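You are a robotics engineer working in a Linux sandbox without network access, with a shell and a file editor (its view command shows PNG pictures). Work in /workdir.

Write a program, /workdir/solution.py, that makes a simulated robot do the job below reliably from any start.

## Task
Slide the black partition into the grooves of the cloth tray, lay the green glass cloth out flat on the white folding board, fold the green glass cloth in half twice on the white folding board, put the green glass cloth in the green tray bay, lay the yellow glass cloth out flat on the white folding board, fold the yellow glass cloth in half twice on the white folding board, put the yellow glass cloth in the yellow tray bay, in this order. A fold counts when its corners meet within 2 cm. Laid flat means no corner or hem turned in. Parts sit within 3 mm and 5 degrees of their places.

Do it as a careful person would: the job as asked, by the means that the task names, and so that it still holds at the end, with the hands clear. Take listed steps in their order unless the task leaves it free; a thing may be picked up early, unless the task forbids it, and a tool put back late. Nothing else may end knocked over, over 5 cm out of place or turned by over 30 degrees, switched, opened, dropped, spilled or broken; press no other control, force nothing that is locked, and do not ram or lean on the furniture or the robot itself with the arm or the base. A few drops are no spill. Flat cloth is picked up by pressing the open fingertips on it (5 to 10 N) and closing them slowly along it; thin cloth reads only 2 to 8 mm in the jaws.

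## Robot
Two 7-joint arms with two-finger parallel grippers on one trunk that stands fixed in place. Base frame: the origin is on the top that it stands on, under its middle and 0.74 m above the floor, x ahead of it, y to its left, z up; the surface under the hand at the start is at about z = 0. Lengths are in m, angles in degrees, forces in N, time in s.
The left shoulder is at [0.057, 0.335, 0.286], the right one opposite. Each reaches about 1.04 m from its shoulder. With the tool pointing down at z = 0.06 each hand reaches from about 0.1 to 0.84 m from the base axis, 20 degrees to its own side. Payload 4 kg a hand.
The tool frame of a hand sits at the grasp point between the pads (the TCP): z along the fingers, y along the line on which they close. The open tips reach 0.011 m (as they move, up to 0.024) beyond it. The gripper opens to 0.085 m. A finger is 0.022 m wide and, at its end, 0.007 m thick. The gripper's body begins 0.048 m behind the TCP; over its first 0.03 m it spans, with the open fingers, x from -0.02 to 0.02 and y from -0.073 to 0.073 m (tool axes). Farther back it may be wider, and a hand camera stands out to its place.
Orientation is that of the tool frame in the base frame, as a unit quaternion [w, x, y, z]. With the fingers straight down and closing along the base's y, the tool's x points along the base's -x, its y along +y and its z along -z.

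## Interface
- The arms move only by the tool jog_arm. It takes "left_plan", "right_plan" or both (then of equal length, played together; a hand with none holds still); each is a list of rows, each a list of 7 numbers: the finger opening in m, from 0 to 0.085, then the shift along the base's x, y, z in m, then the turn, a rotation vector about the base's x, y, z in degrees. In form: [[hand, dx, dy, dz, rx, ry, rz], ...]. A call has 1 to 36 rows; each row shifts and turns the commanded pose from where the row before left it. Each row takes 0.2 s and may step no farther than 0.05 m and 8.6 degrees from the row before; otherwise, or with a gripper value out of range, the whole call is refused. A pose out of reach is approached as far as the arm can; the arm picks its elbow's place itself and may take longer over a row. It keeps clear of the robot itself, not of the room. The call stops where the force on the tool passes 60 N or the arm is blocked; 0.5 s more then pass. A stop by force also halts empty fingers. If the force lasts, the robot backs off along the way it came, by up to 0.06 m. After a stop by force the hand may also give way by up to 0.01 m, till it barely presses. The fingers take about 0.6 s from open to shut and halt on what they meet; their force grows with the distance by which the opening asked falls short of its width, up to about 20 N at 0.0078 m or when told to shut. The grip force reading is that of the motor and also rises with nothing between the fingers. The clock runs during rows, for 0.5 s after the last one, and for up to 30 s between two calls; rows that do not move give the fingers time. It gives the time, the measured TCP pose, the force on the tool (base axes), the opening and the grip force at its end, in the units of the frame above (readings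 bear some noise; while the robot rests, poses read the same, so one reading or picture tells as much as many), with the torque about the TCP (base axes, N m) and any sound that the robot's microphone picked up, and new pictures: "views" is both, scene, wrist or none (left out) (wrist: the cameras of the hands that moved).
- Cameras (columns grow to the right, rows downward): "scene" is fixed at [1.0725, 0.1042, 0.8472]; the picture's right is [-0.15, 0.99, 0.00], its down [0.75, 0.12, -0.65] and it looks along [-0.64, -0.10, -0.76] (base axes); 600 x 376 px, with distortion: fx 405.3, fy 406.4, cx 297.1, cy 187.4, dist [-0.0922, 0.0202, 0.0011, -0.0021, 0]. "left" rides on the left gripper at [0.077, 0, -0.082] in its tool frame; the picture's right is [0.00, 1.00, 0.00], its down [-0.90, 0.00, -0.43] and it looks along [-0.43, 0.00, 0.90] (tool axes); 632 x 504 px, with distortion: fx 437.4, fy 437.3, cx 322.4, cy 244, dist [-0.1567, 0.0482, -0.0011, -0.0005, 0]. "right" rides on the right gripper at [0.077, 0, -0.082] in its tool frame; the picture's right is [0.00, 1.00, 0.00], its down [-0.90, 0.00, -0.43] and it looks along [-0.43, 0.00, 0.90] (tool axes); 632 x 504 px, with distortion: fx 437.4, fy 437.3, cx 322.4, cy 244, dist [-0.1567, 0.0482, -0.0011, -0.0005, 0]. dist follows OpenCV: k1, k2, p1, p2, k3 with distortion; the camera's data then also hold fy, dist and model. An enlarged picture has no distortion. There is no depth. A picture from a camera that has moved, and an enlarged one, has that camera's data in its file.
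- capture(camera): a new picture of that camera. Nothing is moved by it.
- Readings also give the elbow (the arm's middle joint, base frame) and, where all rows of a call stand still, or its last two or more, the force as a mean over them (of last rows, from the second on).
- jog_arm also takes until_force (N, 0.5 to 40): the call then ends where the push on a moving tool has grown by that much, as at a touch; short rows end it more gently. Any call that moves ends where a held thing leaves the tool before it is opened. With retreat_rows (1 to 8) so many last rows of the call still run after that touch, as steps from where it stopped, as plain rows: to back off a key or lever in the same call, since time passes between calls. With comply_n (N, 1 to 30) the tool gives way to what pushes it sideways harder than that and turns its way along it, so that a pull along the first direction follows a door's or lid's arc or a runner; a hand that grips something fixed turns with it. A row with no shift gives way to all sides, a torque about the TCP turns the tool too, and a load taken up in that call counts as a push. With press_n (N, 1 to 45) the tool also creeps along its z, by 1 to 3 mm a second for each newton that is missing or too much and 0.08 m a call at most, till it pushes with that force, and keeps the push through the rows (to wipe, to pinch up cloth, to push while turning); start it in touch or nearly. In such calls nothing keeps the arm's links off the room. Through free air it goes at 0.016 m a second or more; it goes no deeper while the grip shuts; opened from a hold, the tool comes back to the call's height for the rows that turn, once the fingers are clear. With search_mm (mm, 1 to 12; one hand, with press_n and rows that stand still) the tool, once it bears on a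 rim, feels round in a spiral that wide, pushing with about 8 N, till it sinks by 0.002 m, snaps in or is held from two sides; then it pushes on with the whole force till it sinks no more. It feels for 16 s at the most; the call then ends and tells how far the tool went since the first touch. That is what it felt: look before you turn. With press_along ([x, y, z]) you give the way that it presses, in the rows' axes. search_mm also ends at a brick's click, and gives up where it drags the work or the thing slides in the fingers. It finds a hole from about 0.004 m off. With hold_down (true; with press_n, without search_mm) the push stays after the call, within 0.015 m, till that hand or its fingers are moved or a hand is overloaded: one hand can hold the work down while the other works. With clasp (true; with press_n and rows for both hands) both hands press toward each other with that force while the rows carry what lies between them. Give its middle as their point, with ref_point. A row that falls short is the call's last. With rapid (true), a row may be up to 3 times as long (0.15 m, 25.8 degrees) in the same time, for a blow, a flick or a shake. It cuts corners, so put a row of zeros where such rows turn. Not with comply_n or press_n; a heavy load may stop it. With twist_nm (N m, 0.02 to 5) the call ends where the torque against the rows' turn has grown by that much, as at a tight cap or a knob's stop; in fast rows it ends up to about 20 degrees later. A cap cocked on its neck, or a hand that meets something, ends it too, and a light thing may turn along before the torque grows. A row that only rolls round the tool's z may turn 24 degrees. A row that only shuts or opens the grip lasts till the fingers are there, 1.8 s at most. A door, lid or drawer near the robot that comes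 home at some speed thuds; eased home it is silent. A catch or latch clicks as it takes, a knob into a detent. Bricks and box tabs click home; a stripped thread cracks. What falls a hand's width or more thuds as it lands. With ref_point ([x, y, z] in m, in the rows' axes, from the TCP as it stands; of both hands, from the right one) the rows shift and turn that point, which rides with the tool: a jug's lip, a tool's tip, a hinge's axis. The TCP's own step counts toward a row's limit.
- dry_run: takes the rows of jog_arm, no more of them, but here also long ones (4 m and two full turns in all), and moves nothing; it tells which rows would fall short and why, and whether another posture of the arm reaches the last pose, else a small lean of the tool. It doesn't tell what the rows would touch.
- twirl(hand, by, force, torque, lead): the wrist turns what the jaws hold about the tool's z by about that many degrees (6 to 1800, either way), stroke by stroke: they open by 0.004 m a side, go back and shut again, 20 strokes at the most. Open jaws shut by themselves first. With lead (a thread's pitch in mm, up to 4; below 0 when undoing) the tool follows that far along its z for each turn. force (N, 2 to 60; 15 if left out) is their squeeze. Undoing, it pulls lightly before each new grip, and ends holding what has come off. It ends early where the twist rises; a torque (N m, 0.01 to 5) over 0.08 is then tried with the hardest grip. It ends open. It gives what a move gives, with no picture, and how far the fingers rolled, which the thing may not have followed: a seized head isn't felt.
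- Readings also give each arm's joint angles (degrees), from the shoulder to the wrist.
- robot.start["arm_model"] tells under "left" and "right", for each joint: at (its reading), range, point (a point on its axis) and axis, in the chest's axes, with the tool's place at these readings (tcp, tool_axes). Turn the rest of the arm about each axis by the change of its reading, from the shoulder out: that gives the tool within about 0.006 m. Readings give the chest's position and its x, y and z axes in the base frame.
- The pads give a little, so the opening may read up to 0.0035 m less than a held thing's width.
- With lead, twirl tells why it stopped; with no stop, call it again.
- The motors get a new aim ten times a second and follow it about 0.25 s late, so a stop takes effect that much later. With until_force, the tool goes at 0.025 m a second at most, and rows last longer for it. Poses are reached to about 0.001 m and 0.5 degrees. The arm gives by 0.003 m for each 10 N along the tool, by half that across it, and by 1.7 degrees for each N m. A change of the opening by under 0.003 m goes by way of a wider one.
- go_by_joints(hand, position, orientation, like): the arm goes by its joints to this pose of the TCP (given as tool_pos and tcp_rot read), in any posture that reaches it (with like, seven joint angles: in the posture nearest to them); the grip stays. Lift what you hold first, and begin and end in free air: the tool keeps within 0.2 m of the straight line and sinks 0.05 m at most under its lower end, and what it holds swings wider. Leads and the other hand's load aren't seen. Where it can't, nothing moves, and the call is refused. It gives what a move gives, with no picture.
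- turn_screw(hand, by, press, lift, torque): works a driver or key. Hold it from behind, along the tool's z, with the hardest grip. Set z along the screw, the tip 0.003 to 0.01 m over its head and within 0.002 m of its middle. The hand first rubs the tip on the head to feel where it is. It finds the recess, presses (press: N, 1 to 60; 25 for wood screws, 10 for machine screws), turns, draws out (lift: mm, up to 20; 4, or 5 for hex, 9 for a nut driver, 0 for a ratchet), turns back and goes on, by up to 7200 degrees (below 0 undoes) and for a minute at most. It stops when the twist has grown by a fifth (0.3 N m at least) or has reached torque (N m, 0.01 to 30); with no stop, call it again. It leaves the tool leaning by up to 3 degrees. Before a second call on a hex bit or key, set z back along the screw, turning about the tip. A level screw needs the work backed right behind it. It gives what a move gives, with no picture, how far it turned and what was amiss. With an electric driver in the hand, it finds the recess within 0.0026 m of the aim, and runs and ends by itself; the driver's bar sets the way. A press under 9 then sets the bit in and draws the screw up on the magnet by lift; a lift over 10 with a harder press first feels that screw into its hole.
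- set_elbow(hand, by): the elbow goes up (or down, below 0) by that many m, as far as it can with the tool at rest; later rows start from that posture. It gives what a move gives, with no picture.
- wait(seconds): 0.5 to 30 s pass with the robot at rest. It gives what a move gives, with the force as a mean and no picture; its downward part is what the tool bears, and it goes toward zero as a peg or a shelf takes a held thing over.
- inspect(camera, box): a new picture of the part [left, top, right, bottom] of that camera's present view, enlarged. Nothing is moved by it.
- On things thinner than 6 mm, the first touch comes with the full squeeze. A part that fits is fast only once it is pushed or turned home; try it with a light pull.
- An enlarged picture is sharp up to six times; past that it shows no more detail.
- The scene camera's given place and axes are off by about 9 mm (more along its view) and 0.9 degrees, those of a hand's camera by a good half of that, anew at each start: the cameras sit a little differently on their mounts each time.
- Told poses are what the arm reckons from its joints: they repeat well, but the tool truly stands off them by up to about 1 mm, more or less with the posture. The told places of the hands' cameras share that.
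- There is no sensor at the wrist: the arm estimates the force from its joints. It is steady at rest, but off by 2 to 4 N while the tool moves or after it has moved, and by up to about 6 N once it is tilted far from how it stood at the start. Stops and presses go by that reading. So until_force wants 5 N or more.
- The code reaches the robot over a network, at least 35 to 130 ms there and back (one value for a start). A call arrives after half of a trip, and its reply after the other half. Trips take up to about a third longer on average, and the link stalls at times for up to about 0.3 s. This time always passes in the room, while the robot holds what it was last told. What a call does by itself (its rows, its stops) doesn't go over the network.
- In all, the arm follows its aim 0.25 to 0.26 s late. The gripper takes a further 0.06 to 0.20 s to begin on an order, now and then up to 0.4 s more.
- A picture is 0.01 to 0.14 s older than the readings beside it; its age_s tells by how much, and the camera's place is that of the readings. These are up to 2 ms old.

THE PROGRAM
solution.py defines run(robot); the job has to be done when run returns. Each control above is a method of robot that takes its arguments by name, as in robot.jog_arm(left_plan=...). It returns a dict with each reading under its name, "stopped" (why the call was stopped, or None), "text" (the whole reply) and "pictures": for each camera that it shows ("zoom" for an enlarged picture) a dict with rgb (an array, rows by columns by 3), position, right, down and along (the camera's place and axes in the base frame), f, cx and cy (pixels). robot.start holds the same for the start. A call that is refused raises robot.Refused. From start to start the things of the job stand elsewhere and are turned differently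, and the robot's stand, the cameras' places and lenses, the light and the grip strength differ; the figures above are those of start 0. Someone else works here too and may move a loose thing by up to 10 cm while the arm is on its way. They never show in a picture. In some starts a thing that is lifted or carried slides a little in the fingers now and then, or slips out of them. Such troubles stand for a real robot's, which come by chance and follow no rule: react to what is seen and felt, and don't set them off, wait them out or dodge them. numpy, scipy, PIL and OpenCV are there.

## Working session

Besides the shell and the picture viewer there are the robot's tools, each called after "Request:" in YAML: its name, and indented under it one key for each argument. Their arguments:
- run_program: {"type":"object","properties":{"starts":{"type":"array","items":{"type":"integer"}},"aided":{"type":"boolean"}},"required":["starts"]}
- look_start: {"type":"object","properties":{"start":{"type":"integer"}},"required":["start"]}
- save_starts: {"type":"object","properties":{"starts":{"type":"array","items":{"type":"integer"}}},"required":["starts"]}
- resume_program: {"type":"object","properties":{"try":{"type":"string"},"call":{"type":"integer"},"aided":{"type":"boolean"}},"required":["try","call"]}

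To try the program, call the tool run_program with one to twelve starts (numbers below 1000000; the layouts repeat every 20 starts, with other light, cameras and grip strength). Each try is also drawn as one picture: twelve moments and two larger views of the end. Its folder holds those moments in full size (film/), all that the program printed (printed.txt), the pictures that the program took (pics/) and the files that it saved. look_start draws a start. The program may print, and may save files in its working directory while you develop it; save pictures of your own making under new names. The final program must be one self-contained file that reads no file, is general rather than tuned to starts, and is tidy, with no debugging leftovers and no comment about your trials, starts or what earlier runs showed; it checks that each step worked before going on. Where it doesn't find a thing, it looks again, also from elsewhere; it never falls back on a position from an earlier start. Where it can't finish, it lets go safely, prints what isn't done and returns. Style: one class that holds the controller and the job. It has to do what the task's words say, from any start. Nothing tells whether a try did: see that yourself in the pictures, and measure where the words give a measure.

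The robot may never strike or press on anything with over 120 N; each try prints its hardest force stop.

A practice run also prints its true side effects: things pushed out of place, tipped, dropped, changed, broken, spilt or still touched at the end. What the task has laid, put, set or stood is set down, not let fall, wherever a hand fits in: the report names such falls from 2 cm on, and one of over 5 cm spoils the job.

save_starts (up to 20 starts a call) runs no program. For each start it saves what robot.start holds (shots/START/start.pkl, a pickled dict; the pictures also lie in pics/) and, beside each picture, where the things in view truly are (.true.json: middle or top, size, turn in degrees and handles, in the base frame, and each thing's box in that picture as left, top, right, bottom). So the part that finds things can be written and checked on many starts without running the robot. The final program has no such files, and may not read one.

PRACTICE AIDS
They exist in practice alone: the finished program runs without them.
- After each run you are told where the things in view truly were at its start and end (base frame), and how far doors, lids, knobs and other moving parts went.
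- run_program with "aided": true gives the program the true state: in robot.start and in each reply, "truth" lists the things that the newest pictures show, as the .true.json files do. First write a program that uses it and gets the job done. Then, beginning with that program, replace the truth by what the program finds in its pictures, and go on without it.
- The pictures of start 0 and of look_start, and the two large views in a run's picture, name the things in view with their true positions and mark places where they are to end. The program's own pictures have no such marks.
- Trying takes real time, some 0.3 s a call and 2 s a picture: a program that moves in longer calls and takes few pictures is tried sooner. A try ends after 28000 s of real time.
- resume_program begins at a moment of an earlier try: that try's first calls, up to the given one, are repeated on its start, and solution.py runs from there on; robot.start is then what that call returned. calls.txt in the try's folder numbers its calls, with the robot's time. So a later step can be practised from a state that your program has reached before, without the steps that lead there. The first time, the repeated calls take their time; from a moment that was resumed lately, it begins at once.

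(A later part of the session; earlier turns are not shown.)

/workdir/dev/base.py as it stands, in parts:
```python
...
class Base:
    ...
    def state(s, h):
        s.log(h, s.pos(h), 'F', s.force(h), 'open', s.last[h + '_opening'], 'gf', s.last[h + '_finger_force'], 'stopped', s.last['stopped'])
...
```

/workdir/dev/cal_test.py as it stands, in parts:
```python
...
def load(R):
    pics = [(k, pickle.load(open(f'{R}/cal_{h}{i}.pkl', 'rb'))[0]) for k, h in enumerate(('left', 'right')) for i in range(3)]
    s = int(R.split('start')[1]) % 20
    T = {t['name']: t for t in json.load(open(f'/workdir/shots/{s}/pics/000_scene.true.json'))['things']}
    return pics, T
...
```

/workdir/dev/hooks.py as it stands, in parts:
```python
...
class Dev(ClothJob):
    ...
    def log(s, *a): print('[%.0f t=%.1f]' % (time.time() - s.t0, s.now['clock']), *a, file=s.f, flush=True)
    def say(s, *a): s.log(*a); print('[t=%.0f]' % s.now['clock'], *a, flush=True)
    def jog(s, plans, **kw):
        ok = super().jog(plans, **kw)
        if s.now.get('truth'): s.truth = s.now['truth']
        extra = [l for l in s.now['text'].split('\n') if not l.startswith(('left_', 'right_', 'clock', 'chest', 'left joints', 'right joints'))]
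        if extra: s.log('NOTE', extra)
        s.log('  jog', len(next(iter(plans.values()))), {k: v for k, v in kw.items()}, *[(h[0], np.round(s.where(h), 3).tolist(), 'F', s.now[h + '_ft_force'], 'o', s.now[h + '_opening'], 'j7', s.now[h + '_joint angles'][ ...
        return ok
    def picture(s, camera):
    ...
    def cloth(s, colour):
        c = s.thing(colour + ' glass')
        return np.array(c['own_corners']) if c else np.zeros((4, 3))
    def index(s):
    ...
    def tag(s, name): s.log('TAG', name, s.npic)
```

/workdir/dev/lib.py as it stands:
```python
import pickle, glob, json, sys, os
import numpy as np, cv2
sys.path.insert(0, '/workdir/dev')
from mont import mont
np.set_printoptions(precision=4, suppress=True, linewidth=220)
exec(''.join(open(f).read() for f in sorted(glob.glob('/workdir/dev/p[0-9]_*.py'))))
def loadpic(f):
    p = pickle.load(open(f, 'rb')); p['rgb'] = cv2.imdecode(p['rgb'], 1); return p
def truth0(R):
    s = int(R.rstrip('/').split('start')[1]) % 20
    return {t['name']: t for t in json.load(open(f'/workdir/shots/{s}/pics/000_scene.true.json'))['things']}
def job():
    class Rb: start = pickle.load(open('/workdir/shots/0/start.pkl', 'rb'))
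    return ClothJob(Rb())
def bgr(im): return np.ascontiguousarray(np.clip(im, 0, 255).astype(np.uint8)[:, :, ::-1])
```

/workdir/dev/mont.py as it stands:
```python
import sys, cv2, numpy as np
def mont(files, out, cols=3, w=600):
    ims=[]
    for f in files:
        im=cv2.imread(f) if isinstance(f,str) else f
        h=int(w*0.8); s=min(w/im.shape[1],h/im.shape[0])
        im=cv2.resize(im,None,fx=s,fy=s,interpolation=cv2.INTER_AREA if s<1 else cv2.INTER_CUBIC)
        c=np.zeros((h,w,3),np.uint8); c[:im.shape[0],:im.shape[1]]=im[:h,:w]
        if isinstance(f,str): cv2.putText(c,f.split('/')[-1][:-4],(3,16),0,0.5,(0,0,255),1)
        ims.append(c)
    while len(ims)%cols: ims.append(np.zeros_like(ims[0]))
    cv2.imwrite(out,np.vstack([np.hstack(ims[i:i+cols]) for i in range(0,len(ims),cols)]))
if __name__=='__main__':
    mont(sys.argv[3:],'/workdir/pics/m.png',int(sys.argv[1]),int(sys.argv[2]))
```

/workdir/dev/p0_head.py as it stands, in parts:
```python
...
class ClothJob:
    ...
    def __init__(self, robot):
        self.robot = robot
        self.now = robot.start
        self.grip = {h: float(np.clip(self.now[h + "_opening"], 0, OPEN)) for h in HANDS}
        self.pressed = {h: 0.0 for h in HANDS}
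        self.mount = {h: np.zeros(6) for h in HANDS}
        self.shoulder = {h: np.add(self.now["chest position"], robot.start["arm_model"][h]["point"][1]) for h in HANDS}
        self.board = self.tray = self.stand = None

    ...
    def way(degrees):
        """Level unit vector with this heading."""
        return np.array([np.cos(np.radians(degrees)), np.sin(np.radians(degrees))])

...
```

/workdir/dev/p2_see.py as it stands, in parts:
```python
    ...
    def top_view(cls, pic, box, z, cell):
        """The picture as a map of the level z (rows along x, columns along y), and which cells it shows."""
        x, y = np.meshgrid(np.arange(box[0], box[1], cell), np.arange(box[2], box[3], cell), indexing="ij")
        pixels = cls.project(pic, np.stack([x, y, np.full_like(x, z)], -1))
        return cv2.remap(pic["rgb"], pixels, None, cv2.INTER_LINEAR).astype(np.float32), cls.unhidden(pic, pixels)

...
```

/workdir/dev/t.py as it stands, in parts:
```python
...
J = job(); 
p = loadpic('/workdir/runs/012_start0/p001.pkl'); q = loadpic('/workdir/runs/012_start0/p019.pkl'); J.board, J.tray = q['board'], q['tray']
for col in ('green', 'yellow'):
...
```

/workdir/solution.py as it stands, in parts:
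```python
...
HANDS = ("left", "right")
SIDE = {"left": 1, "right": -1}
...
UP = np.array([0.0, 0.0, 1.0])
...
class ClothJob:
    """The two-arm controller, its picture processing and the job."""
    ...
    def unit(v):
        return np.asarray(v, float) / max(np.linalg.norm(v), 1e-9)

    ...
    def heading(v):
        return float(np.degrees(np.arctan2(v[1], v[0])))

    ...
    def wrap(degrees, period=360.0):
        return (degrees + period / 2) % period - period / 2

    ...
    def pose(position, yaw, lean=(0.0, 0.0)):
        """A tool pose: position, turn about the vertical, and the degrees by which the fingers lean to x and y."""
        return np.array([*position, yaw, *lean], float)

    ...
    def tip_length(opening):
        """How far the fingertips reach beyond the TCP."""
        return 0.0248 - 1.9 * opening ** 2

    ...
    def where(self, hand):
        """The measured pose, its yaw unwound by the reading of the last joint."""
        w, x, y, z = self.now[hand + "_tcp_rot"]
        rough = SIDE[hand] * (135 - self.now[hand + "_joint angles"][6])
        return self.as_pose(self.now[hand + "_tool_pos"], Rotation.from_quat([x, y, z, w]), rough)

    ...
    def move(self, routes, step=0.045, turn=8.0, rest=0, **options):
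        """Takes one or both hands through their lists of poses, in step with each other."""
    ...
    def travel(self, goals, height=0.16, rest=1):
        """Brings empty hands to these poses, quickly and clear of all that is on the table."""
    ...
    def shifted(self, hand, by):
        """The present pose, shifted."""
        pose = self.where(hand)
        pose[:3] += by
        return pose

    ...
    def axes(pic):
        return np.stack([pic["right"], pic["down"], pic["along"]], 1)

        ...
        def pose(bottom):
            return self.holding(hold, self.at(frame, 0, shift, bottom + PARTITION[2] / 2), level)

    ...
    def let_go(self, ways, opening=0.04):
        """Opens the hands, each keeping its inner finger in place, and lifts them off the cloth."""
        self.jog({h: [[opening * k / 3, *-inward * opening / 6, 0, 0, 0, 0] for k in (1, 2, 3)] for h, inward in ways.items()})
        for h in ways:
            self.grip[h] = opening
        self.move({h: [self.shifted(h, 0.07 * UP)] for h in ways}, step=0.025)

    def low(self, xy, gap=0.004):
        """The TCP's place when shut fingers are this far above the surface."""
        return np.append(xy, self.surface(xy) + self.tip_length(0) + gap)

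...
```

Request:
run_program:
  starts: [0,1,2,3,4,5]
  aided: true

```text
start 0: the program ran to its end; ended at 153 s after 102 calls; force stops 0; side effects: none; picture: runs/013_start0/film.png
truly, at the start (base frame, m): partition middle [0.32, 0.13, 0.03], turned 90.0 degrees; green glass cloth middle [0.607, -0.248, 0.016], its own corners [[0.598, -0.269, 0.001], [0.715, -0.244, 0.001], [0.599, -0.246, 0.003], [0.593, -0.234, 0.003]], 36% lying open; white folding board top [0.535, 0.105, 0.005], turned 90.0 degrees; green tray bay top [0.614, 0.415, 0.004], turned 90.0 degrees; yellow glass cloth middle [0.311, -0.198, 0.014], its own corners [[0.235, -0.152, 0.003], [0.354, -0.139, 0.001], [0.225, -0.219, 0.001], [0.23, -0.135, 0.001]], 29% lying open; yellow tray bay top [0.426, 0.415, 0.004], turned 90.0 degrees; cloth tray middle [0.52, 0.415, 0.018], turned 90.0 degrees
truly, at the end (base frame, m): partition middle [0.32, 0.13, 0.03], turned 90.0 degrees; green glass cloth middle [0.498, -0.011, 0.017], its own corners [[0.663, -0.036, 0.029], [0.446, -0.097, 0.017], [0.344, 0.014, 0.006], [0.433, -0.004, 0.024]], 34% lying open; white folding board top [0.535, 0.105, 0.005], turned 90.0 degrees; green tray bay top [0.824, 0.247, -0.005], turned 58.0 degrees; yellow glass cloth middle [0.311, -0.198, 0.014], its own corners [[0.235, -0.152, 0.003], [0.354, -0.139, 0.001], [0.225, -0.219, 0.001], [0.23, -0.135, 0.001]], 29% lying open; yellow tray bay top [0.667, 0.349, 0.014], turned 58.0 degrees
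[t=58] pinch 0.024 [0.0]
[t=64] pinch 0.032 [0.0024]
[t=76] trail right 0.354 [0.141 0.102] 0.99
[t=85] pinch 0.024 [0.0]
[t=91] pinch 0.032 [0.0024]
[t=110] state 0.75 [np.float64(0.66), np.float64(0.48), np.float64(0.07), np.float64(0.05)]
[t=120] pinch 0.024 [0.0057, 0.0]
[t=126] pinch 0.032 [0.0]
[t=132] pinch 0.044 [0.0021]
[t=152] state 0.34 [np.float64(0.79), np.float64(0.34), np.float64(0.14)]

start 1: the program ran to its end; ended at 172 s after 110 calls; force stops 0; side effects: none; picture: runs/013_start1/film.png
truly, at the start (base frame, m): partition middle [0.32, 0.13, 0.03], turned 90.0 degrees; green glass cloth middle [0.609, -0.178, 0.016], its own corners [[0.603, -0.2, 0.001], [0.715, -0.158, 0.001], [0.601, -0.176, 0.003], [0.593, -0.166, 0.003]], 36% lying open; white folding board top [0.535, 0.105, 0.005], turned 90.0 degrees; green tray bay top [0.614, 0.415, 0.004], turned 90.0 degrees; yellow glass cloth middle [0.338, -0.277, 0.014], its own corners [[0.258, -0.239, 0.003], [0.375, -0.214, 0.001], [0.255, -0.307, 0.001], [0.252, -0.222, 0.001]], 30% lying open; yellow tray bay top [0.426, 0.415, 0.004], turned 90.0 degrees; cloth tray middle [0.52, 0.415, 0.018], turned 90.0 degrees
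truly, at the end (base frame, m): partition middle [0.32, 0.13, 0.03], turned 90.0 degrees; green glass cloth middle [0.609, -0.178, 0.016], its own corners [[0.603, -0.2, 0.001], [0.715, -0.158, 0.001], [0.601, -0.176, 0.003], [0.593, -0.166, 0.003]], 36% lying open; white folding board top [0.535, 0.105, 0.005], turned 90.0 degrees; green tray bay top [0.614, 0.415, 0.004], turned 90.0 degrees; yellow glass cloth middle [0.551, 0.096, 0.006], its own corners [[0.69, -0.048, 0.006], [0.692, 0.228, 0.008], [0.423, 0.234, 0.006], [0.422, -0.028, 0.006]], 100% lying open; yellow tray bay top [0.426, 0.415, 0.004], turned 90.0 degrees
[t=62] pinch 0.024 [0.0]
[t=68] pinch 0.032 [0.0027]
[t=82] trail right 0.271 [0.045 0.18 ] 0.8
[t=90] pinch 0.024 [0.0024]
[t=109] state 0.39 [np.float64(0.99), np.float64(0.41), np.float64(0.35), np.float64(0.03)]
[t=117] pinch 0.024 [0.0, 0.0]
[t=124] pinch 0.032 [0.0024, 0.0027]
[t=143] state 0.59 [np.float64(1.0), np.float64(0.53), np.float64(0.44), np.float64(0.13)]
[t=152] pinch 0.024 [0.0011, 0.0019]
[t=171] state 1.0 [np.float64(0.96), np.float64(0.86), np.float64(0.79)]

start 2: the program ran to its end; ended at 213 s after 144 calls; force stops 0; side effects: none; picture: runs/013_start2/film.png
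truly, at the start (base frame, m): partition middle [0.32, 0.13, 0.03], turned 90.0 degrees; green glass cloth middle [0.601, -0.212, 0.016], its own corners [[0.599, -0.234, 0.001], [0.703, -0.174, 0.001], [0.593, -0.212, 0.003], [0.584, -0.203, 0.003]], 36% lying open; white folding board top [0.535, 0.105, 0.005], turned 90.0 degrees; green tray bay top [0.614, 0.415, 0.004], turned 90.0 degrees; yellow glass cloth middle [0.342, -0.263, 0.014], its own corners [[0.253, -0.258, 0.003], [0.353, -0.19, 0.001], [0.276, -0.322, 0.001], [0.241, -0.245, 0.001]], 30% lying open; yellow tray bay top [0.426, 0.415, 0.004], turned 90.0 degrees; cloth tray middle [0.52, 0.415, 0.018], turned 90.0 degrees
truly, at the end (base frame, m): partition middle [0.32, 0.13, 0.03], turned 90.0 degrees; green glass cloth middle [0.524, 0.104, 0.007], its own corners [[0.683, 0.223, 0.015], [0.623, -0.027, 0.006], [0.381, -0.013, 0.006], [0.421, 0.251, 0.006]], 96% lying open; white folding board top [0.535, 0.105, 0.005], turned 90.0 degrees; green tray bay top [0.614, 0.415, 0.004], turned 90.0 degrees; yellow glass cloth middle [0.342, -0.263, 0.014], its own corners [[0.253, -0.258, 0.003], [0.353, -0.19, 0.001], [0.276, -0.322, 0.001], [0.241, -0.245, 0.001]], 30% lying open; yellow tray bay top [0.426, 0.415, 0.004], turned 90.0 degrees
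[t=54] pinch 0.03 [0.0016]
[t=67] trail right 0.335 [0.123 0.03 ] 0.05
[t=80] pinch 0.03 [0.0019]
[t=92] trail left 0.347 [0.021 0.027] 0.17
[t=104] pinch 0.03 [0.0]
[t=110] pinch 0.038 [0.0019]
[t=121] trail right 0.341 [0.15  0.084] 0.65
[t=130] pinch 0.03 [0.0024]
[t=148] state 0.75 [np.float64(0.67), np.float64(0.11), np.float64(0.06), np.float64(0.03)]
[t=156] pinch 0.03 [0.0, 0.0019]
[t=162] pinch 0.038 [0.0019]
[t=180] state 0.97 [np.float64(0.7), np.float64(0.63), np.float64(0.05), np.float64(0.01)]
[t=189] pinch 0.03 [0.0024, 0.0]
[t=195] pinch 0.038 [0.0027]
[t=213] state 0.96 [np.float64(0.72), np.float64(0.56), np.float64(0.09), np.float64(0.08)]

start 3: the program ran to its end; ended at 180 s after 119 calls; force stops 0; side effects: none; picture: runs/013_start3/film.png
truly, at the start (base frame, m): partition middle [0.32, 0.13, 0.03], turned 90.0 degrees; green glass cloth middle [0.593, -0.241, 0.016], its own corners [[0.581, -0.26, 0.001], [0.7, -0.25, 0.001], [0.585, -0.237, 0.003], [0.58, -0.225, 0.003]], 36% lying open; white folding board top [0.535, 0.105, 0.005], turned 90.0 degrees; green tray bay top [0.614, 0.415, 0.004], turned 90.0 degrees; yellow glass cloth middle [0.347, -0.16, 0.014], its own corners [[0.267, -0.122, 0.003], [0.385, -0.097, 0.001], [0.263, -0.19, 0.001], [0.261, -0.105, 0.001]], 30% lying open; yellow tray bay top [0.426, 0.415, 0.004], turned 90.0 degrees; cloth tray middle [0.52, 0.415, 0.018], turned 90.0 degrees
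truly, at the end (base frame, m): partition middle [0.32, 0.13, 0.03], turned 90.0 degrees; green glass cloth middle [0.593, -0.241, 0.016], its own corners [[0.581, -0.26, 0.001], [0.7, -0.25, 0.001], [0.585, -0.237, 0.003], [0.58, -0.225, 0.003]], 36% lying open; white folding board top [0.535, 0.105, 0.005], turned 90.0 degrees; green tray bay top [0.614, 0.415, 0.004], turned 90.0 degrees; yellow glass cloth middle [0.539, 0.11, 0.007], its own corners [[0.403, 0.246, 0.006], [0.403, -0.013, 0.018], [0.672, -0.025, 0.016], [0.662, 0.238, 0.007]], 98% lying open; yellow tray bay top [0.426, 0.415, 0.004], turned 90.0 degrees
[t=56] pinch 0.03 [0.0027]
[t=69] trail right 0.241 [0.054 0.108] 0.57
[t=83] pinch 0.03 [0.0]
[t=89] pinch 0.038 [0.002]
[t=100] trail left 0.347 [0.093 0.066] 0.69
[t=106] pinch 0.03 [0.0015]
[t=124] state 0.54 [np.float64(0.53), np.float64(0.43), np.float64(0.34), np.float64(0.31)]
[t=132] pinch 0.03 [0.002, 0.002]
[t=150] state 0.97 [np.float64(0.98), np.float64(0.93), np.float64(0.15)]
[t=161] pinch 0.03 [0.0015, 0.0025]
[t=180] state 0.98 [np.float64(0.95), np.float64(0.74), np.float64(0.39), np.float64(0.02)]

start 4: the program ran to its end; ended at 164 s after 109 calls; force stops 0; side effects: none; picture: runs/013_start4/film.png
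truly, at the start (base frame, m): partition middle [0.32, 0.13, 0.03], turned 90.0 degrees; green glass cloth middle [0.584, -0.223, 0.016], its own corners [[0.578, -0.245, 0.001], [0.691, -0.205, 0.001], [0.576, -0.222, 0.003], [0.568, -0.211, 0.003]], 35% lying open; white folding board top [0.535, 0.105, 0.005], turned 90.0 degrees; green tray bay top [0.614, 0.415, 0.004], turned 90.0 degrees; yellow glass cloth middle [0.319, -0.218, 0.014], its own corners [[0.232, -0.206, 0.003], [0.336, -0.148, 0.001], [0.249, -0.271, 0.001], [0.221, -0.192, 0.001]], 30% lying open; yellow tray bay top [0.426, 0.415, 0.004], turned 90.0 degrees; cloth tray middle [0.52, 0.415, 0.018], turned 90.0 degrees
truly, at the end (base frame, m): partition middle [0.32, 0.13, 0.03], turned 90.0 degrees; green glass cloth middle [0.538, 0.114, 0.007], its own corners [[0.674, 0.252, 0.006], [0.679, -0.016, 0.006], [0.439, -0.013, 0.006], [0.41, 0.242, 0.006]], 97% lying open; white folding board top [0.535, 0.105, 0.005], turned 90.0 degrees; yellow glass cloth middle [0.319, -0.218, 0.014], its own corners [[0.232, -0.206, 0.003], [0.336, -0.148, 0.001], [0.249, -0.271, 0.001], [0.221, -0.192, 0.001]], 30% lying open
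[t=56] pinch 0.036 [0.0019]
[t=68] trail right 0.361 [0.126 0.12 ] 0.98
[t=76] pinch 0.036 [0.0028]
[t=96] state 0.74 [np.float64(0.71), np.float64(0.58), np.float64(0.17), np.float64(0.07)]
[t=105] pinch 0.036 [0.0087, 0.0]
[t=111] pinch 0.044 [0.0]
[t=117] pinch 0.055999999999999994 [0.0015]
[t=135] state 0.87 [np.float64(1.0), np.float64(0.8), np.float64(0.23), np.float64(0.04)]
[t=143] pinch 0.036 [0.0025, 0.0025]
[t=163] state 0.97 [np.float64(1.0), np.float64(0.63), np.float64(0.19), np.float64(0.12)]

start 5: the program ran to its end; ended at 69 s after 52 calls; force stops 0; side effects: none; picture: runs/013_start5/film.png
truly, at the start (base frame, m): partition middle [0.22, 0.18, 0.03], turned 90.0 degrees; green glass cloth middle [0.482, -0.175, 0.016], its own corners [[0.478, -0.198, 0.001], [0.587, -0.149, 0.001], [0.474, -0.175, 0.003], [0.466, -0.165, 0.003]], 36% lying open; white folding board top [0.435, 0.155, 0.005], turned 90.0 degrees; green tray bay top [0.514, 0.465, 0.004], turned 90.0 degrees; yellow glass cloth middle [0.215, -0.154, 0.014], its own corners [[0.126, -0.147, 0.003], [0.226, -0.081, 0.001], [0.148, -0.211, 0.001], [0.114, -0.134, 0.001]], 30% lying open; yellow tray bay top [0.326, 0.465, 0.004], turned 90.0 degrees; cloth tray middle [0.42, 0.465, 0.018], turned 90.0 degrees
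truly, at the end (base frame, m): partition middle [0.22, 0.18, 0.03], turned 90.0 degrees; green glass cloth middle [0.482, -0.175, 0.016], its own corners [[0.478, -0.198, 0.001], [0.587, -0.149, 0.001], [0.474, -0.175, 0.003], [0.466, -0.165, 0.003]], 36% lying open; white folding board top [0.435, 0.155, 0.005], turned 90.0 degrees; green tray bay top [0.514, 0.465, 0.004], turned 90.0 degrees; yellow glass cloth middle [0.215, -0.154, 0.014], its own corners [[0.126, -0.147, 0.003], [0.226, -0.081, 0.001], [0.148, -0.211, 0.001], [0.114, -0.134, 0.001]], 30% lying open; yellow tray bay top [0.326, 0.465, 0.004], turned 90.0 degrees; cloth tray middle [0.42, 0.465, 0.018], turned 90.0 degrees
[t=59] pinch 0.036 [0.0]
[t=64] pinch 0.044 [0.0]
[t=69] pinch 0.055999999999999994 [0.0]
```

```bash
cd /workdir; cat > dev/tags.py <<'EOF'
"""usage: tags.py cols width tags(comma) runs...   top views for 'look', raw pictures for the rest"""
from lib import *
J = job(); ims = []
cols, w, tags = int(sys.argv[1]), int(sys.argv[2]), sys.argv[3].split(',')
for R in sys.argv[4:]:
    R = '/workdir/runs/' + R
    for l in open(R + '/log.txt'):
        if ' TAG ' not in l: continue
        name, n = l.split()[-2:]
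        if name not in tags: continue
        p = loadpic(R + '/p%03d.pkl' % int(n))
        if name.startswith('look'):
            J.board, J.tray = p['board'], p['tray']
            c = p['position'] + p['along'] * 0; c = p['position'][:2] + J.way(p['poses'][p['camera']][3]) * p['position'][2] * 0.268
            box = (c[0] - 0.2, c[0] + 0.2, c[1] - 0.25, c[1] + 0.25); im = bgr(J.top_view(p, box, 0.005, 0.001)[0])
            px = lambda q: (int((q[1] - box[2]) * 1000), int((q[0] - box[0]) * 1000))
            for t in p['truth'] or []:
                for q in t.get('own_corners', []): cv2.circle(im, px(q), 4, (255, 0, 255), 1)
        else:
            im = bgr(p['rgb'])
            if p['camera'] == 'scene': im = np.ascontiguousarray(im[40:340, 120:495])
        cv2.putText(im, '%s:%s t%.0f' % (R.split('start')[1], n, p['clock']), (3, 22), 0, 0.7, (0, 0, 255), 2); ims.append(im)
mont(ims, '/workdir/pics/m.png', cols, w)
EOF
cd dev; python3 tags.py 7 285 look 013_start0 013_start1 013_start2 013_start3 013_start4 013_start5; grep -n "NOTE" ../runs/013_start*/log.txt | cut -c1-330 | head -20
```

```text
../runs/013_start0/log.txt:74:[206 t=84.9] NOTE ['stopped in row 1 (left hand): the held thing left the tool; the commanded pose is now the measured one']
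../runs/013_start0/log.txt:107:[312 t=119.5] NOTE ['stopped in row 1 (left hand): the held thing left the tool; the commanded pose is now the measured one']
../runs/013_start1/log.txt:45:[113 t=59.3] NOTE ['right hand out of reach, approached as far as the arm can: row 3 (row 3: joint 4 at its end (1 is at the shoulder); short by 0.011 m and 0.0 degrees)']
../runs/013_start3/log.txt:134:[404 t=136.6] NOTE ["stopped in row 3 (left hand): the force on the tool changed by as much as was asked; the commanded pose now lies on the row's line, as far along as the tool got"]
../runs/013_start3/log.txt:151:[452 t=155.1] NOTE ['left hand out of reach, approached as far as the arm can: row 9 (row 9: the arm would meet the other arm; short by 0.016 m and 8.0 degrees)']
../runs/013_start3/log.txt:162:[498 t=166.4] NOTE ["stopped in row 3 (left hand): the force on the tool changed by as much as was asked; the commanded pose now lies on the row's line, as far along as the tool got"]
../runs/013_start4/log.txt:115:[352 t=120.9] NOTE ["stopped in row 3 (left hand): the force on the tool changed by as much as was asked; the commanded pose now lies on the row's line, as far along as the tool got"]
../runs/013_start4/log.txt:123:[387 t=133.3] NOTE ['heard: thud']
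../runs/013_start5/log.txt:45:[112 t=56.7] NOTE ['right hand out of reach, approached as far as the arm can: row 1 (row 1: joint 4 at its end (1 is at the shoulder); short by 0.021 m and 0.0 degrees)']
../runs/013_start5/log.txt:47:[114 t=57.7] NOTE ["right hand out of reach, approached as far as the arm can: row 2 (row 2: the arm would meet the robot's body; short by 0.0 m and 0.0 degrees)"]
../runs/013_start5/log.txt:54:[121 t=61.5] NOTE ['right hand out of reach, approached as far as the arm can: row 1 (row 1: joint 4 at its end (1 is at the shoulder); short by 0.02 m and 0.0 degrees)']
../runs/013_start5/log.txt:56:[123 t=62.7] NOTE ["right hand out of reach, approached as far as the arm can: row 2 (row 2: the arm would meet the robot's body; short by 0.0 m and 0.0 degrees)"]
../runs/013_start5/log.txt:62:[127 t=65.4] NOTE ['right hand out of reach, approached as far as the arm can: row 3 (row 3: joint 4 at its end (1 is at the shoulder); short by 0.009 m and 0.0 degrees)']
../runs/013_start5/log.txt:64:[128 t=66.3] NOTE ['right hand out of reach, approached as far as the arm can: row 1 (row 1: joint 4 at its end (1 is at the shoulder); short by 0.022 m and 0.0 degrees)']
../runs/013_start5/log.txt:66:[130 t=67.5] NOTE ["right hand out of reach, approached as far as the arm can: row 4 (row 4: the arm would meet the robot's body; short by 0.007 m and 0.0 degrees)", 'stops so far: 1', "stopped in row 4 (right hand): the arm was blocked (arm near the robot's body); the commanded pose is now the meas
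../runs/013_start5/log.txt:68:[132 t=68.8] NOTE ['stops so far: 1']
```

View /workdir/pics/m.png

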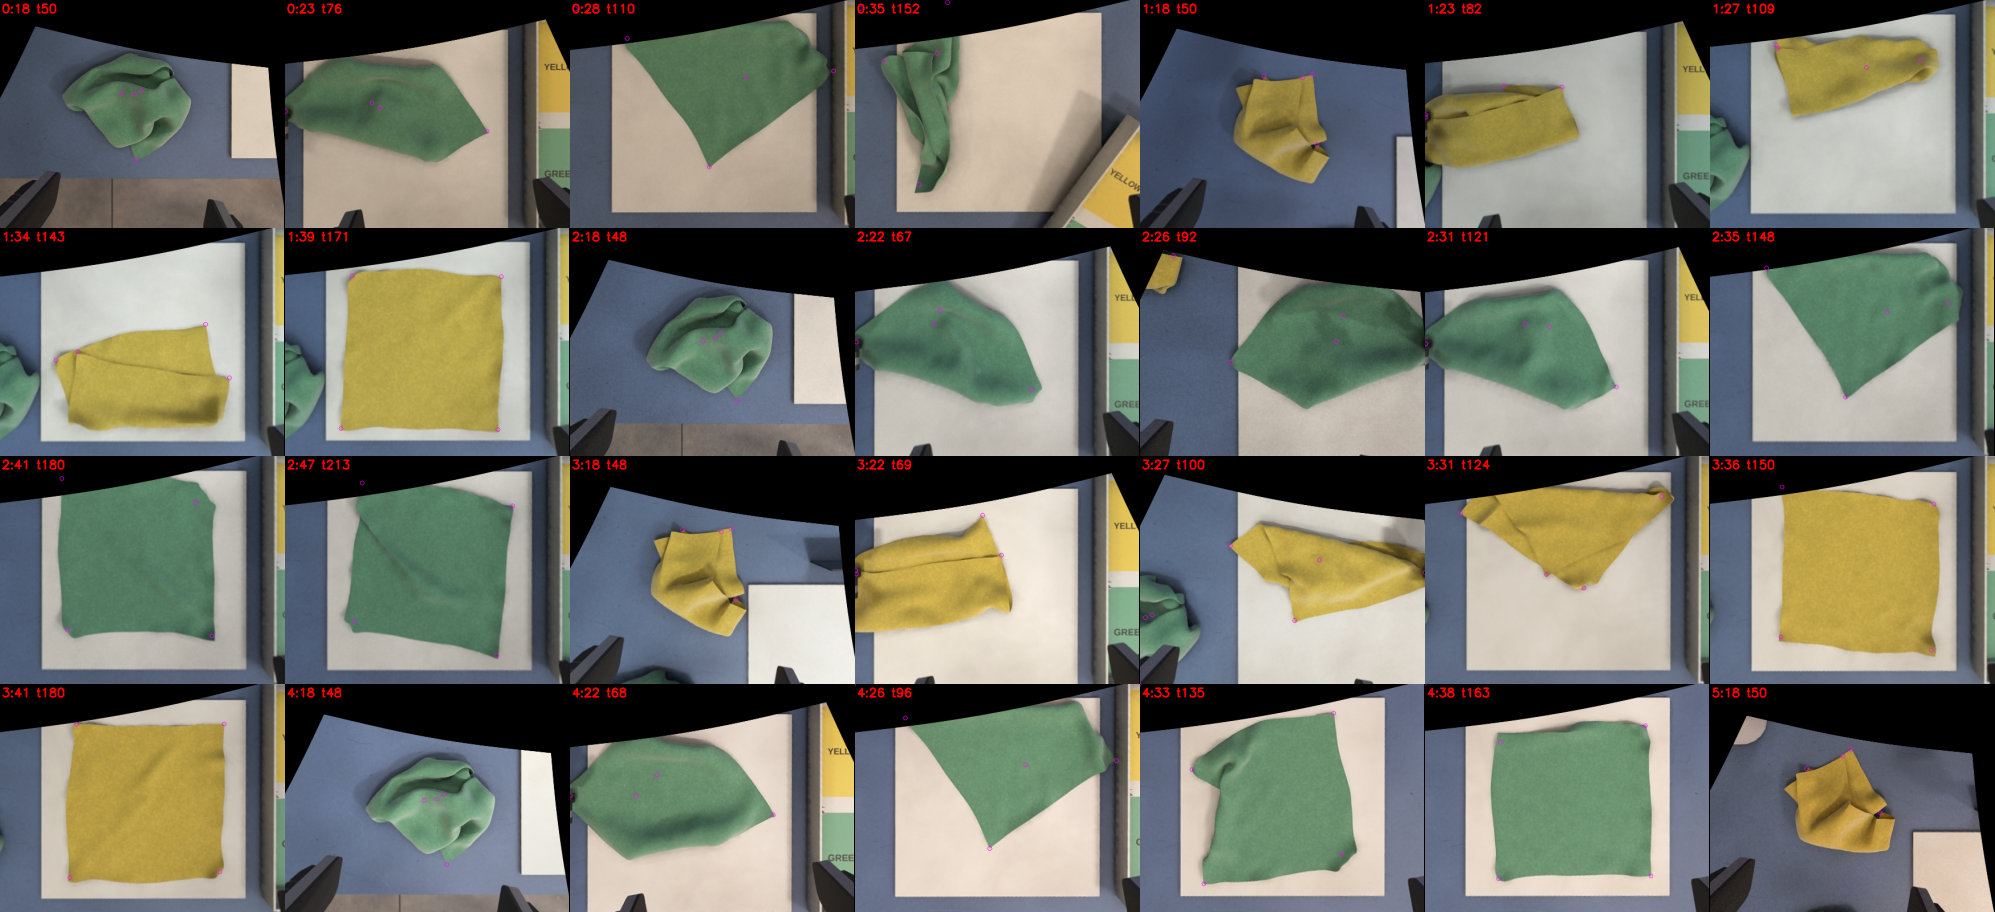

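```bash
cd /workdir/dev; python3 tags.py 7 285 pinch 013_start0 013_start1 013_start2 013_start3; sed -n '70,76p' ../runs/013_start0/log.txt | cut -c1-250
```

```text
[180 t=76.1] trail right 0.354 [0.141 0.102] 0.99
[191 t=80.4]   jog 16 {'rapid': True} ('l', [0.474, 0.195, 0.092, 212.048, -0.536, 0.204], 'F', [0.2, 0.9, 0.9], 'o', 0.0339, 'j7', -21.5, 'el', [0.25, 0.16, 0.62])
[196 t=81.6]   jog 3 {} ('l', [0.474, 0.194, 0.033, 212.048, -0.079, -0.142], 'F', [0.7, 1.0, 0.8], 'o', 0.0339, 'j7', -15.7, 'el', [0.29, 0.15, 0.59])
[203 t=83.8]   jog 8 {'press_n': 7.0} ('l', [0.483, 0.181, 0.031, 212.048, 0.489, -0.456], 'F', [-0.4, 0.8, 7.0], 'o', 0.0057, 'j7', -17.2, 'el', [0.29, 0.14, 0.58])
[206 t=84.9] NOTE ['stopped in row 1 (left hand): the held thing left the tool; the commanded pose is now the measured one']
[206 t=84.9]   jog 1 {} ('l', [0.482, 0.18, 0.048, 212.048, 0.347, -0.377], 'F', [1.4, -1.1, 0.2], 'o', 0.0, 'j7', -18.9, 'el', [0.28, 0.14, 0.59])
[206 t=84.9] pinch 0.024 [0.0]
```

View /workdir/pics/m.png

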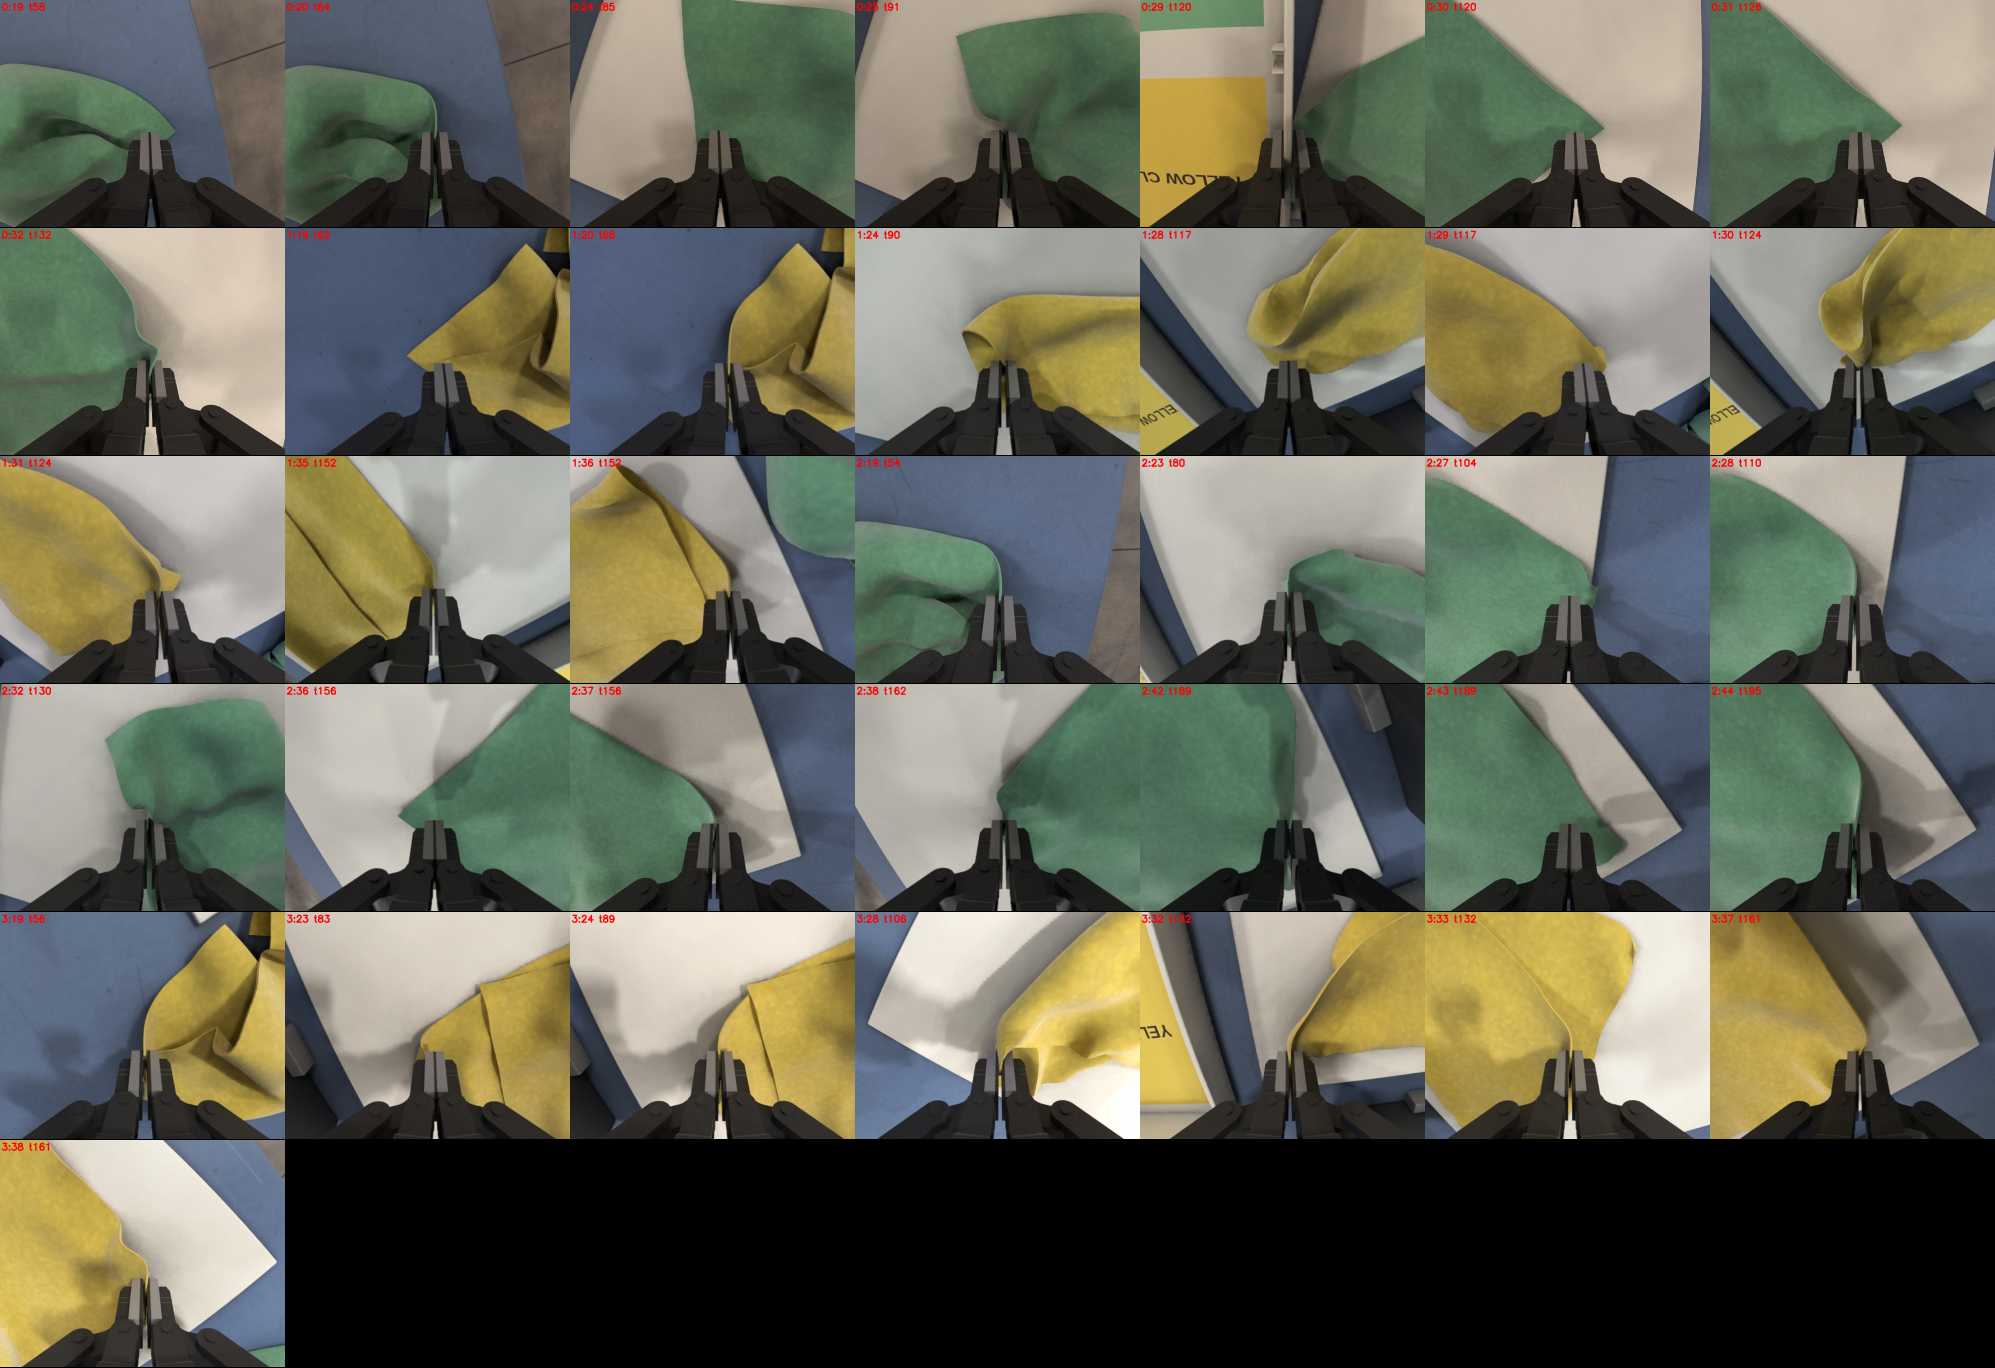

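```bash
cd /workdir; cat > dev/state.py <<'EOF'
"""usage: state.py run  -> dev/resume_state.py"""
from lib import *
R = '/workdir/runs/' + sys.argv[1]; mount = {}
for f in sorted(glob.glob(R + '/p*.pkl'))[::-1]:
    p = loadpic(f)
    if p['camera'] != 'scene' and p['camera'] not in mount and p['board'] is not None:
        u, _, v = np.linalg.svd(p['told'][1]); A = u @ v
        mount[p['camera']] = np.append(A.T @ (p['position'] - p['told'][0]), Rotation.from_matrix(A.T @ ClothJob.axes(p)).as_rotvec()).tolist()
        board, tray = p['board'].tolist(), p['tray'].tolist()
    if len(mount) == 2: break
st = pickle.load(open('/workdir/shots/0/start.pkl', 'rb'))
am = {h: {'point': np.array(st['arm_model'][h]['point']).tolist()} for h in HANDS}
open('/workdir/dev/resume_state.py', 'w').write(f'''def resumed(robot):
    robot.start.setdefault('arm_model', {am})
    s = Dev(robot); s.mount = {{h: np.array(v) for h, v in {mount}.items()}}; s.board = np.array({board}); s.tray = np.array({tray})
    for h in HANDS:
        if s.grip[h] < 0.012: s.grip[h] = 0.0
    return s
''')
EOF
cat > dev/build.sh <<'EOF'
#!/bin/bash
cd /workdir; cat dev/p[0-9]_*.py dev/hooks.py dev/resume_state.py dev/$1.py > solution.py; python3 -m py_compile solution.py; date
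EOF
cd dev; python3 state.py 013_start1; tail -2 ../runs/013_start1/calls.txt
cat > e10.py <<'EOF'
def run(robot):
    s = resumed(robot); colour = 'yellow'
    def T(): s.picture('scene'); return s.cloth(colour)
    c = T(); idx = {'left': 2, 'right': 3}
    # inset, opening, share of the closing made by the outer finger, force, rows, release
    trials = [(0.036, 0.046, 1, 7, 5, 'a'), (0.036, 0.046, 0.5, 7, 5, 'b'), (0.028, 0.038, 1, 10, 5, 'a'), (0.028, 0.038, 1, 4, 5, 'b'), (0.028, 0.038, 0.5, 7, 5, 'c'),
              (0.028, 0.038, 1, 7, 10, 'c'), (0.04, 0.03, 1, 7, 5, 'a'), (0.05, 0.04, 1, 7, 5, 'b'), (0.028, 0.05, 1, 7, 3, 'd'), (0.045, 0.055, 1, 7, 5, 'd'), (0.028, 0.038, 1, 15, 5, 'b')]
    for inset, w, share, force, n, rel in trials:
        c0 = c.copy(); inn = {h: s.unit(c.mean(0)[:2] - c[k][:2]) for h, k in idx.items()}
        down, above, plans = {}, {}, {}
        for h, k in idx.items():
            s.grip[h] = w; yaw = SIDE[h] * 225 + s.wrap(s.heading(inn[h]) - 90 - SIDE[h] * 225, 180)
            down[h] = [s.pose((*(c[k][:2] + inn[h] * (inset - w / 2)), 0.005 + s.tip_length(w) + 0.005), yaw)]; above[h] = down[h][0] + [0, 0, 0.05, 0, 0, 0]
            plans[h] = [[w] + [0] * 6] * 3 + [[w * j / n, *inn[h] * w * (share - 0.5) / n, 0, 0, 0, 0] for j in range(n - 1, -1, -1)] + [[0] * 7] * 2
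        s.travel(above, height=0.08); s.move(down, step=0.025); s.jog(plans, press_n=force)
        o1 = [s.now[h + '_opening'] for h in idx]
        for h in idx: s.grip[h], s.pressed[h] = 0.0, force
        s.move({h: [s.shifted(h, 0.03 * UP)] for h in idx}); c = T()
        out = []
        for h, k in idx.items():
            d = c[k] - s.where(h)[:3]
            out.append('%s o %.1f tip in %.0f up %.0f' % (h[0], s.now[h + '_opening'] * 1000, d[:2] @ inn[h] * 1000, (d[2] + 0.0248) * 1000))
        gap = {'a': 0.004, 'b': 0.014, 'c': 0.002, 'd': 0.008}[rel]
        s.move({h: [s.pose(s.low(s.where(h)[:2], gap), s.where(h)[3])] for h in idx}, step=0.02)
        if rel in 'ab': s.let_go(inn)
        else:
            s.jog({h: [[0.04 * j / 3, *-inn[h] * 0.04 / 6, 0, 0, 0, 0] for j in (1, 2, 3)] + [[0.04, *-inn[h] * 0.015, 0, 0, 0, 0]] * 3 for h in idx})
            for h in idx: s.grip[h] = 0.04
            s.move({h: [s.shifted(h, 0.06 * UP)] for h in idx})
        c = T()
        for h in idx: s.picture(h); s.tag('rel')
        s.say((inset, w, share, force, n, rel), o1, out, 'after', ['in %.0f z %.0f' % ((c[k] - c0[k])[:2] @ inn[h] * 1000, c[k][2] * 1000 - 6) for h, k in idx.items()])
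EOF
./build.sh e10
```

```text
109 171.4 s jog_arm
110 171.6 s capture
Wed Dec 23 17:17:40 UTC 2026
```

Request:
resume_program:
  try: "013_start1"
  call: 110
  aided: true

```text
start 1: the program ran to its end; ended at 304 s after 122 calls; force stops 0; side effects: none; picture: runs/014_start1/film.png
truly, at the start (base frame, m): partition middle [0.32, 0.13, 0.03], turned 90.0 degrees; green glass cloth middle [0.609, -0.178, 0.016], its own corners [[0.603, -0.2, 0.001], [0.715, -0.158, 0.001], [0.601, -0.176, 0.003], [0.593, -0.166, 0.003]], 36% lying open; white folding board top [0.535, 0.105, 0.005], turned 90.0 degrees; green tray bay top [0.614, 0.415, 0.004], turned 90.0 degrees; yellow glass cloth middle [0.338, -0.277, 0.014], its own corners [[0.258, -0.239, 0.003], [0.375, -0.214, 0.001], [0.255, -0.307, 0.001], [0.252, -0.222, 0.001]], 30% lying open; yellow tray bay top [0.426, 0.415, 0.004], turned 90.0 degrees; cloth tray middle [0.52, 0.415, 0.018], turned 90.0 degrees
truly, at the end (base frame, m): partition middle [0.32, 0.114, 0.03], turned 90.0 degrees; green glass cloth middle [0.609, -0.178, 0.016], its own corners [[0.603, -0.2, 0.001], [0.715, -0.158, 0.001], [0.601, -0.176, 0.003], [0.593, -0.166, 0.003]], 35% lying open; white folding board top [0.535, 0.105, 0.005], turned 90.0 degrees; green tray bay top [0.614, 0.415, 0.004], turned 90.0 degrees; yellow glass cloth middle [0.476, 0.052, 0.007], its own corners [[0.622, -0.082, 0.01], [0.606, 0.188, 0.008], [0.336, 0.174, 0.001], [0.413, -0.017, 0.015]], 92% lying open; yellow tray bay top [0.426, 0.415, 0.004], turned 90.0 degrees; cloth tray middle [0.52, 0.415, 0.018], turned 90.0 degrees; box of nitrile gloves middle [0.07, 0.52, 0.033], turned 85.0 degrees
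[t=185] (0.036, 0.046, 1, 7, 5, 'a') [0.0011, 0.0032] ['l o 0.8 tip in -36 up -29', 'r o 3.2 tip in -0 up 2'] after ['in 0 z 0', 'in 5 z 0']
[t=200] (0.036, 0.046, 0.5, 7, 5, 'b') [0.0035, 0.0027] ['l o 2.7 tip in 0 up 0', 'r o 3.2 tip in -0 up 1'] after ['in -7 z 0', 'in -17 z 0']
[t=211] (0.028, 0.038, 1, 10, 5, 'a') [0.0024, 0.0027] ['l o 1.9 tip in -1 up 0', 'r o 2.7 tip in -0 up 1'] after ['in -4 z 0', 'in 11 z 0']
[t=221] (0.028, 0.038, 1, 4, 5, 'b') [0.0019, 0.0027] ['l o 1.9 tip in -1 up -0', 'r o 2.7 tip in -1 up 0'] after ['in 3 z 0', 'in -6 z 0']
[t=238] (0.028, 0.038, 0.5, 7, 5, 'c') [0.0081, 0.0057] ['l o 0.0 tip in -22 up -28', 'r o 2.7 tip in -1 up 0'] after ['in -13 z 0', 'in -36 z 0']
[t=251] (0.028, 0.038, 1, 7, 10, 'c') [0.0019, 0.0032] ['l o 1.9 tip in -1 up -4', 'r o 3.2 tip in -0 up 0'] after ['in 2 z 0', 'in -4 z 0']
[t=262] (0.04, 0.03, 1, 7, 5, 'a') [0.0, 0.0032] ['l o 0.0 tip in -38 up -29', 'r o 2.7 tip in -2 up -12'] after ['in 1 z 0', 'in 1 z 1']
[t=272] (0.05, 0.04, 1, 7, 5, 'b') [0.0024, 0.0041] ['l o 2.4 tip in -12 up -9', 'r o 2.4 tip in -2 up -12'] after ['in 3 z 0', 'in 37 z 0']
[t=282] (0.028, 0.05, 1, 7, 3, 'd') [0.0, 0.0041] ['l o 0.0 tip in -35 up -31', 'r o 4.1 tip in 1 up 3'] after ['in -8 z -5', 'in -16 z 8']
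[t=293] (0.045, 0.055, 1, 7, 5, 'd') [0.0, 0.0027] ['l o 0.0 tip in -44 up -43', 'r o 2.7 tip in 1 up 11'] after ['in -0 z -5', 'in 8 z 9']
[t=304] (0.028, 0.038, 1, 15, 5, 'b') [0.0, 0.0035] ['l o 0.0 tip in -28 up -39', 'r o 3.2 tip in 0 up 7'] after ['in -0 z -5', 'in 18 z 9']
```

```bash
cd /workdir/dev; python3 tags.py 6 320 rel 014_start1; grep -n "NOTE" ../runs/014_start1/log.txt | cut -c1-230 | head; sed -n '1,8p' ../runs/014_start1/log.txt | cut -c1-330
```

```text
61:[255 t=234.2] NOTE ['stopped in row 1 (left hand): the held thing left the tool; the commanded pose is now the measured one']
[1 t=171.6]   pic 1 scene
[6 t=175.9]   jog 16 {'rapid': True} ('l', [0.433, 0.225, 0.082, 224.305, -0.043, 0.106], 'F', [-0.1, 0.2, 0.3], 'o', 0.0464, 'j7', -28.2, 'el', [0.24, 0.17, 0.63]) ('r', [0.432, -0.019, 0.081, -226.773, 0.045, 0.105], 'F', [-0.1, -1.0, 0.5], 'o', 0.0459, 'j7', -71.7, 'el', [0.23, -0.12, 0.61])
[10 t=177.3]   jog 3 {} ('l', [0.432, 0.224, 0.03, 224.411, -0.087, 0.212], 'F', [0.6, 0.6, 0.0], 'o', 0.0464, 'j7', -23.0, 'el', [0.28, 0.17, 0.61]) ('r', [0.432, -0.02, 0.031, -227.285, 0.046, 0.105], 'F', [-0.1, -0.2, 0.9], 'o', 0.0459, 'j7', -70.2, 'el', [0.25, -0.1, 0.58])
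[23 t=179.9]   jog 10 {'press_n': 7} ('l', [0.448, 0.208, 0.031, 224.305, 0.083, 0.405], 'F', [-1.3, 3.8, 8.4], 'o', 0.0011, 'j7', -26.1, 'el', [0.28, 0.16, 0.6]) ('r', [0.449, -0.003, 0.03, -227.797, 0.232, 0.524], 'F', [-1.6, -1.8, 7.7], 'o', 0.0032, 'j7', -71.2, 'el', [0.26, -0.1, 0.57])
[28 t=180.9]   jog 1 {} ('l', [0.448, 0.208, 0.06, 224.305, 0.083, 0.405], 'F', [1.1, 0.2, 0.1], 'o', 0.0008, 'j7', -29.0, 'el', [0.26, 0.16, 0.62]) ('r', [0.448, -0.005, 0.058, -227.797, 0.139, 0.314], 'F', [-1.4, 0.0, 0.7], 'o', 0.0032, 'j7', -72.2, 'el', [0.25, -0.1, 0.59])
[30 t=180.9]   pic 2 scene
[35 t=182.1]   jog 2 {} ('l', [0.448, 0.208, 0.034, 224.156, -0.212, -0.086], 'F', [1.6, -0.3, 0.6], 'o', 0.0008, 'j7', -26.2, 'el', [0.28, 0.16, 0.6]) ('r', [0.449, -0.004, 0.034, -227.646, 0.059, -0.151], 'F', [0.2, -0.3, 1.2], 'o', 0.0032, 'j7', -71.9, 'el', [0.26, -0.1, 0.57])
[39 t=183.5]   jog 3 {} ('l', [0.434, 0.222, 0.034, 224.156, -0.169, -0.192], 'F', [1.8, -0.3, 0.5], 'o', 0.04, 'j7', -23.7, 'el', [0.28, 0.17, 0.61]) ('r', [0.434, -0.018, 0.034, -227.797, 0.012, -0.256], 'F', [0.8, -0.4, 0.1], 'o', 0.0397, 'j7', -71.1, 'el', [0.25, -0.1, 0.58])
```

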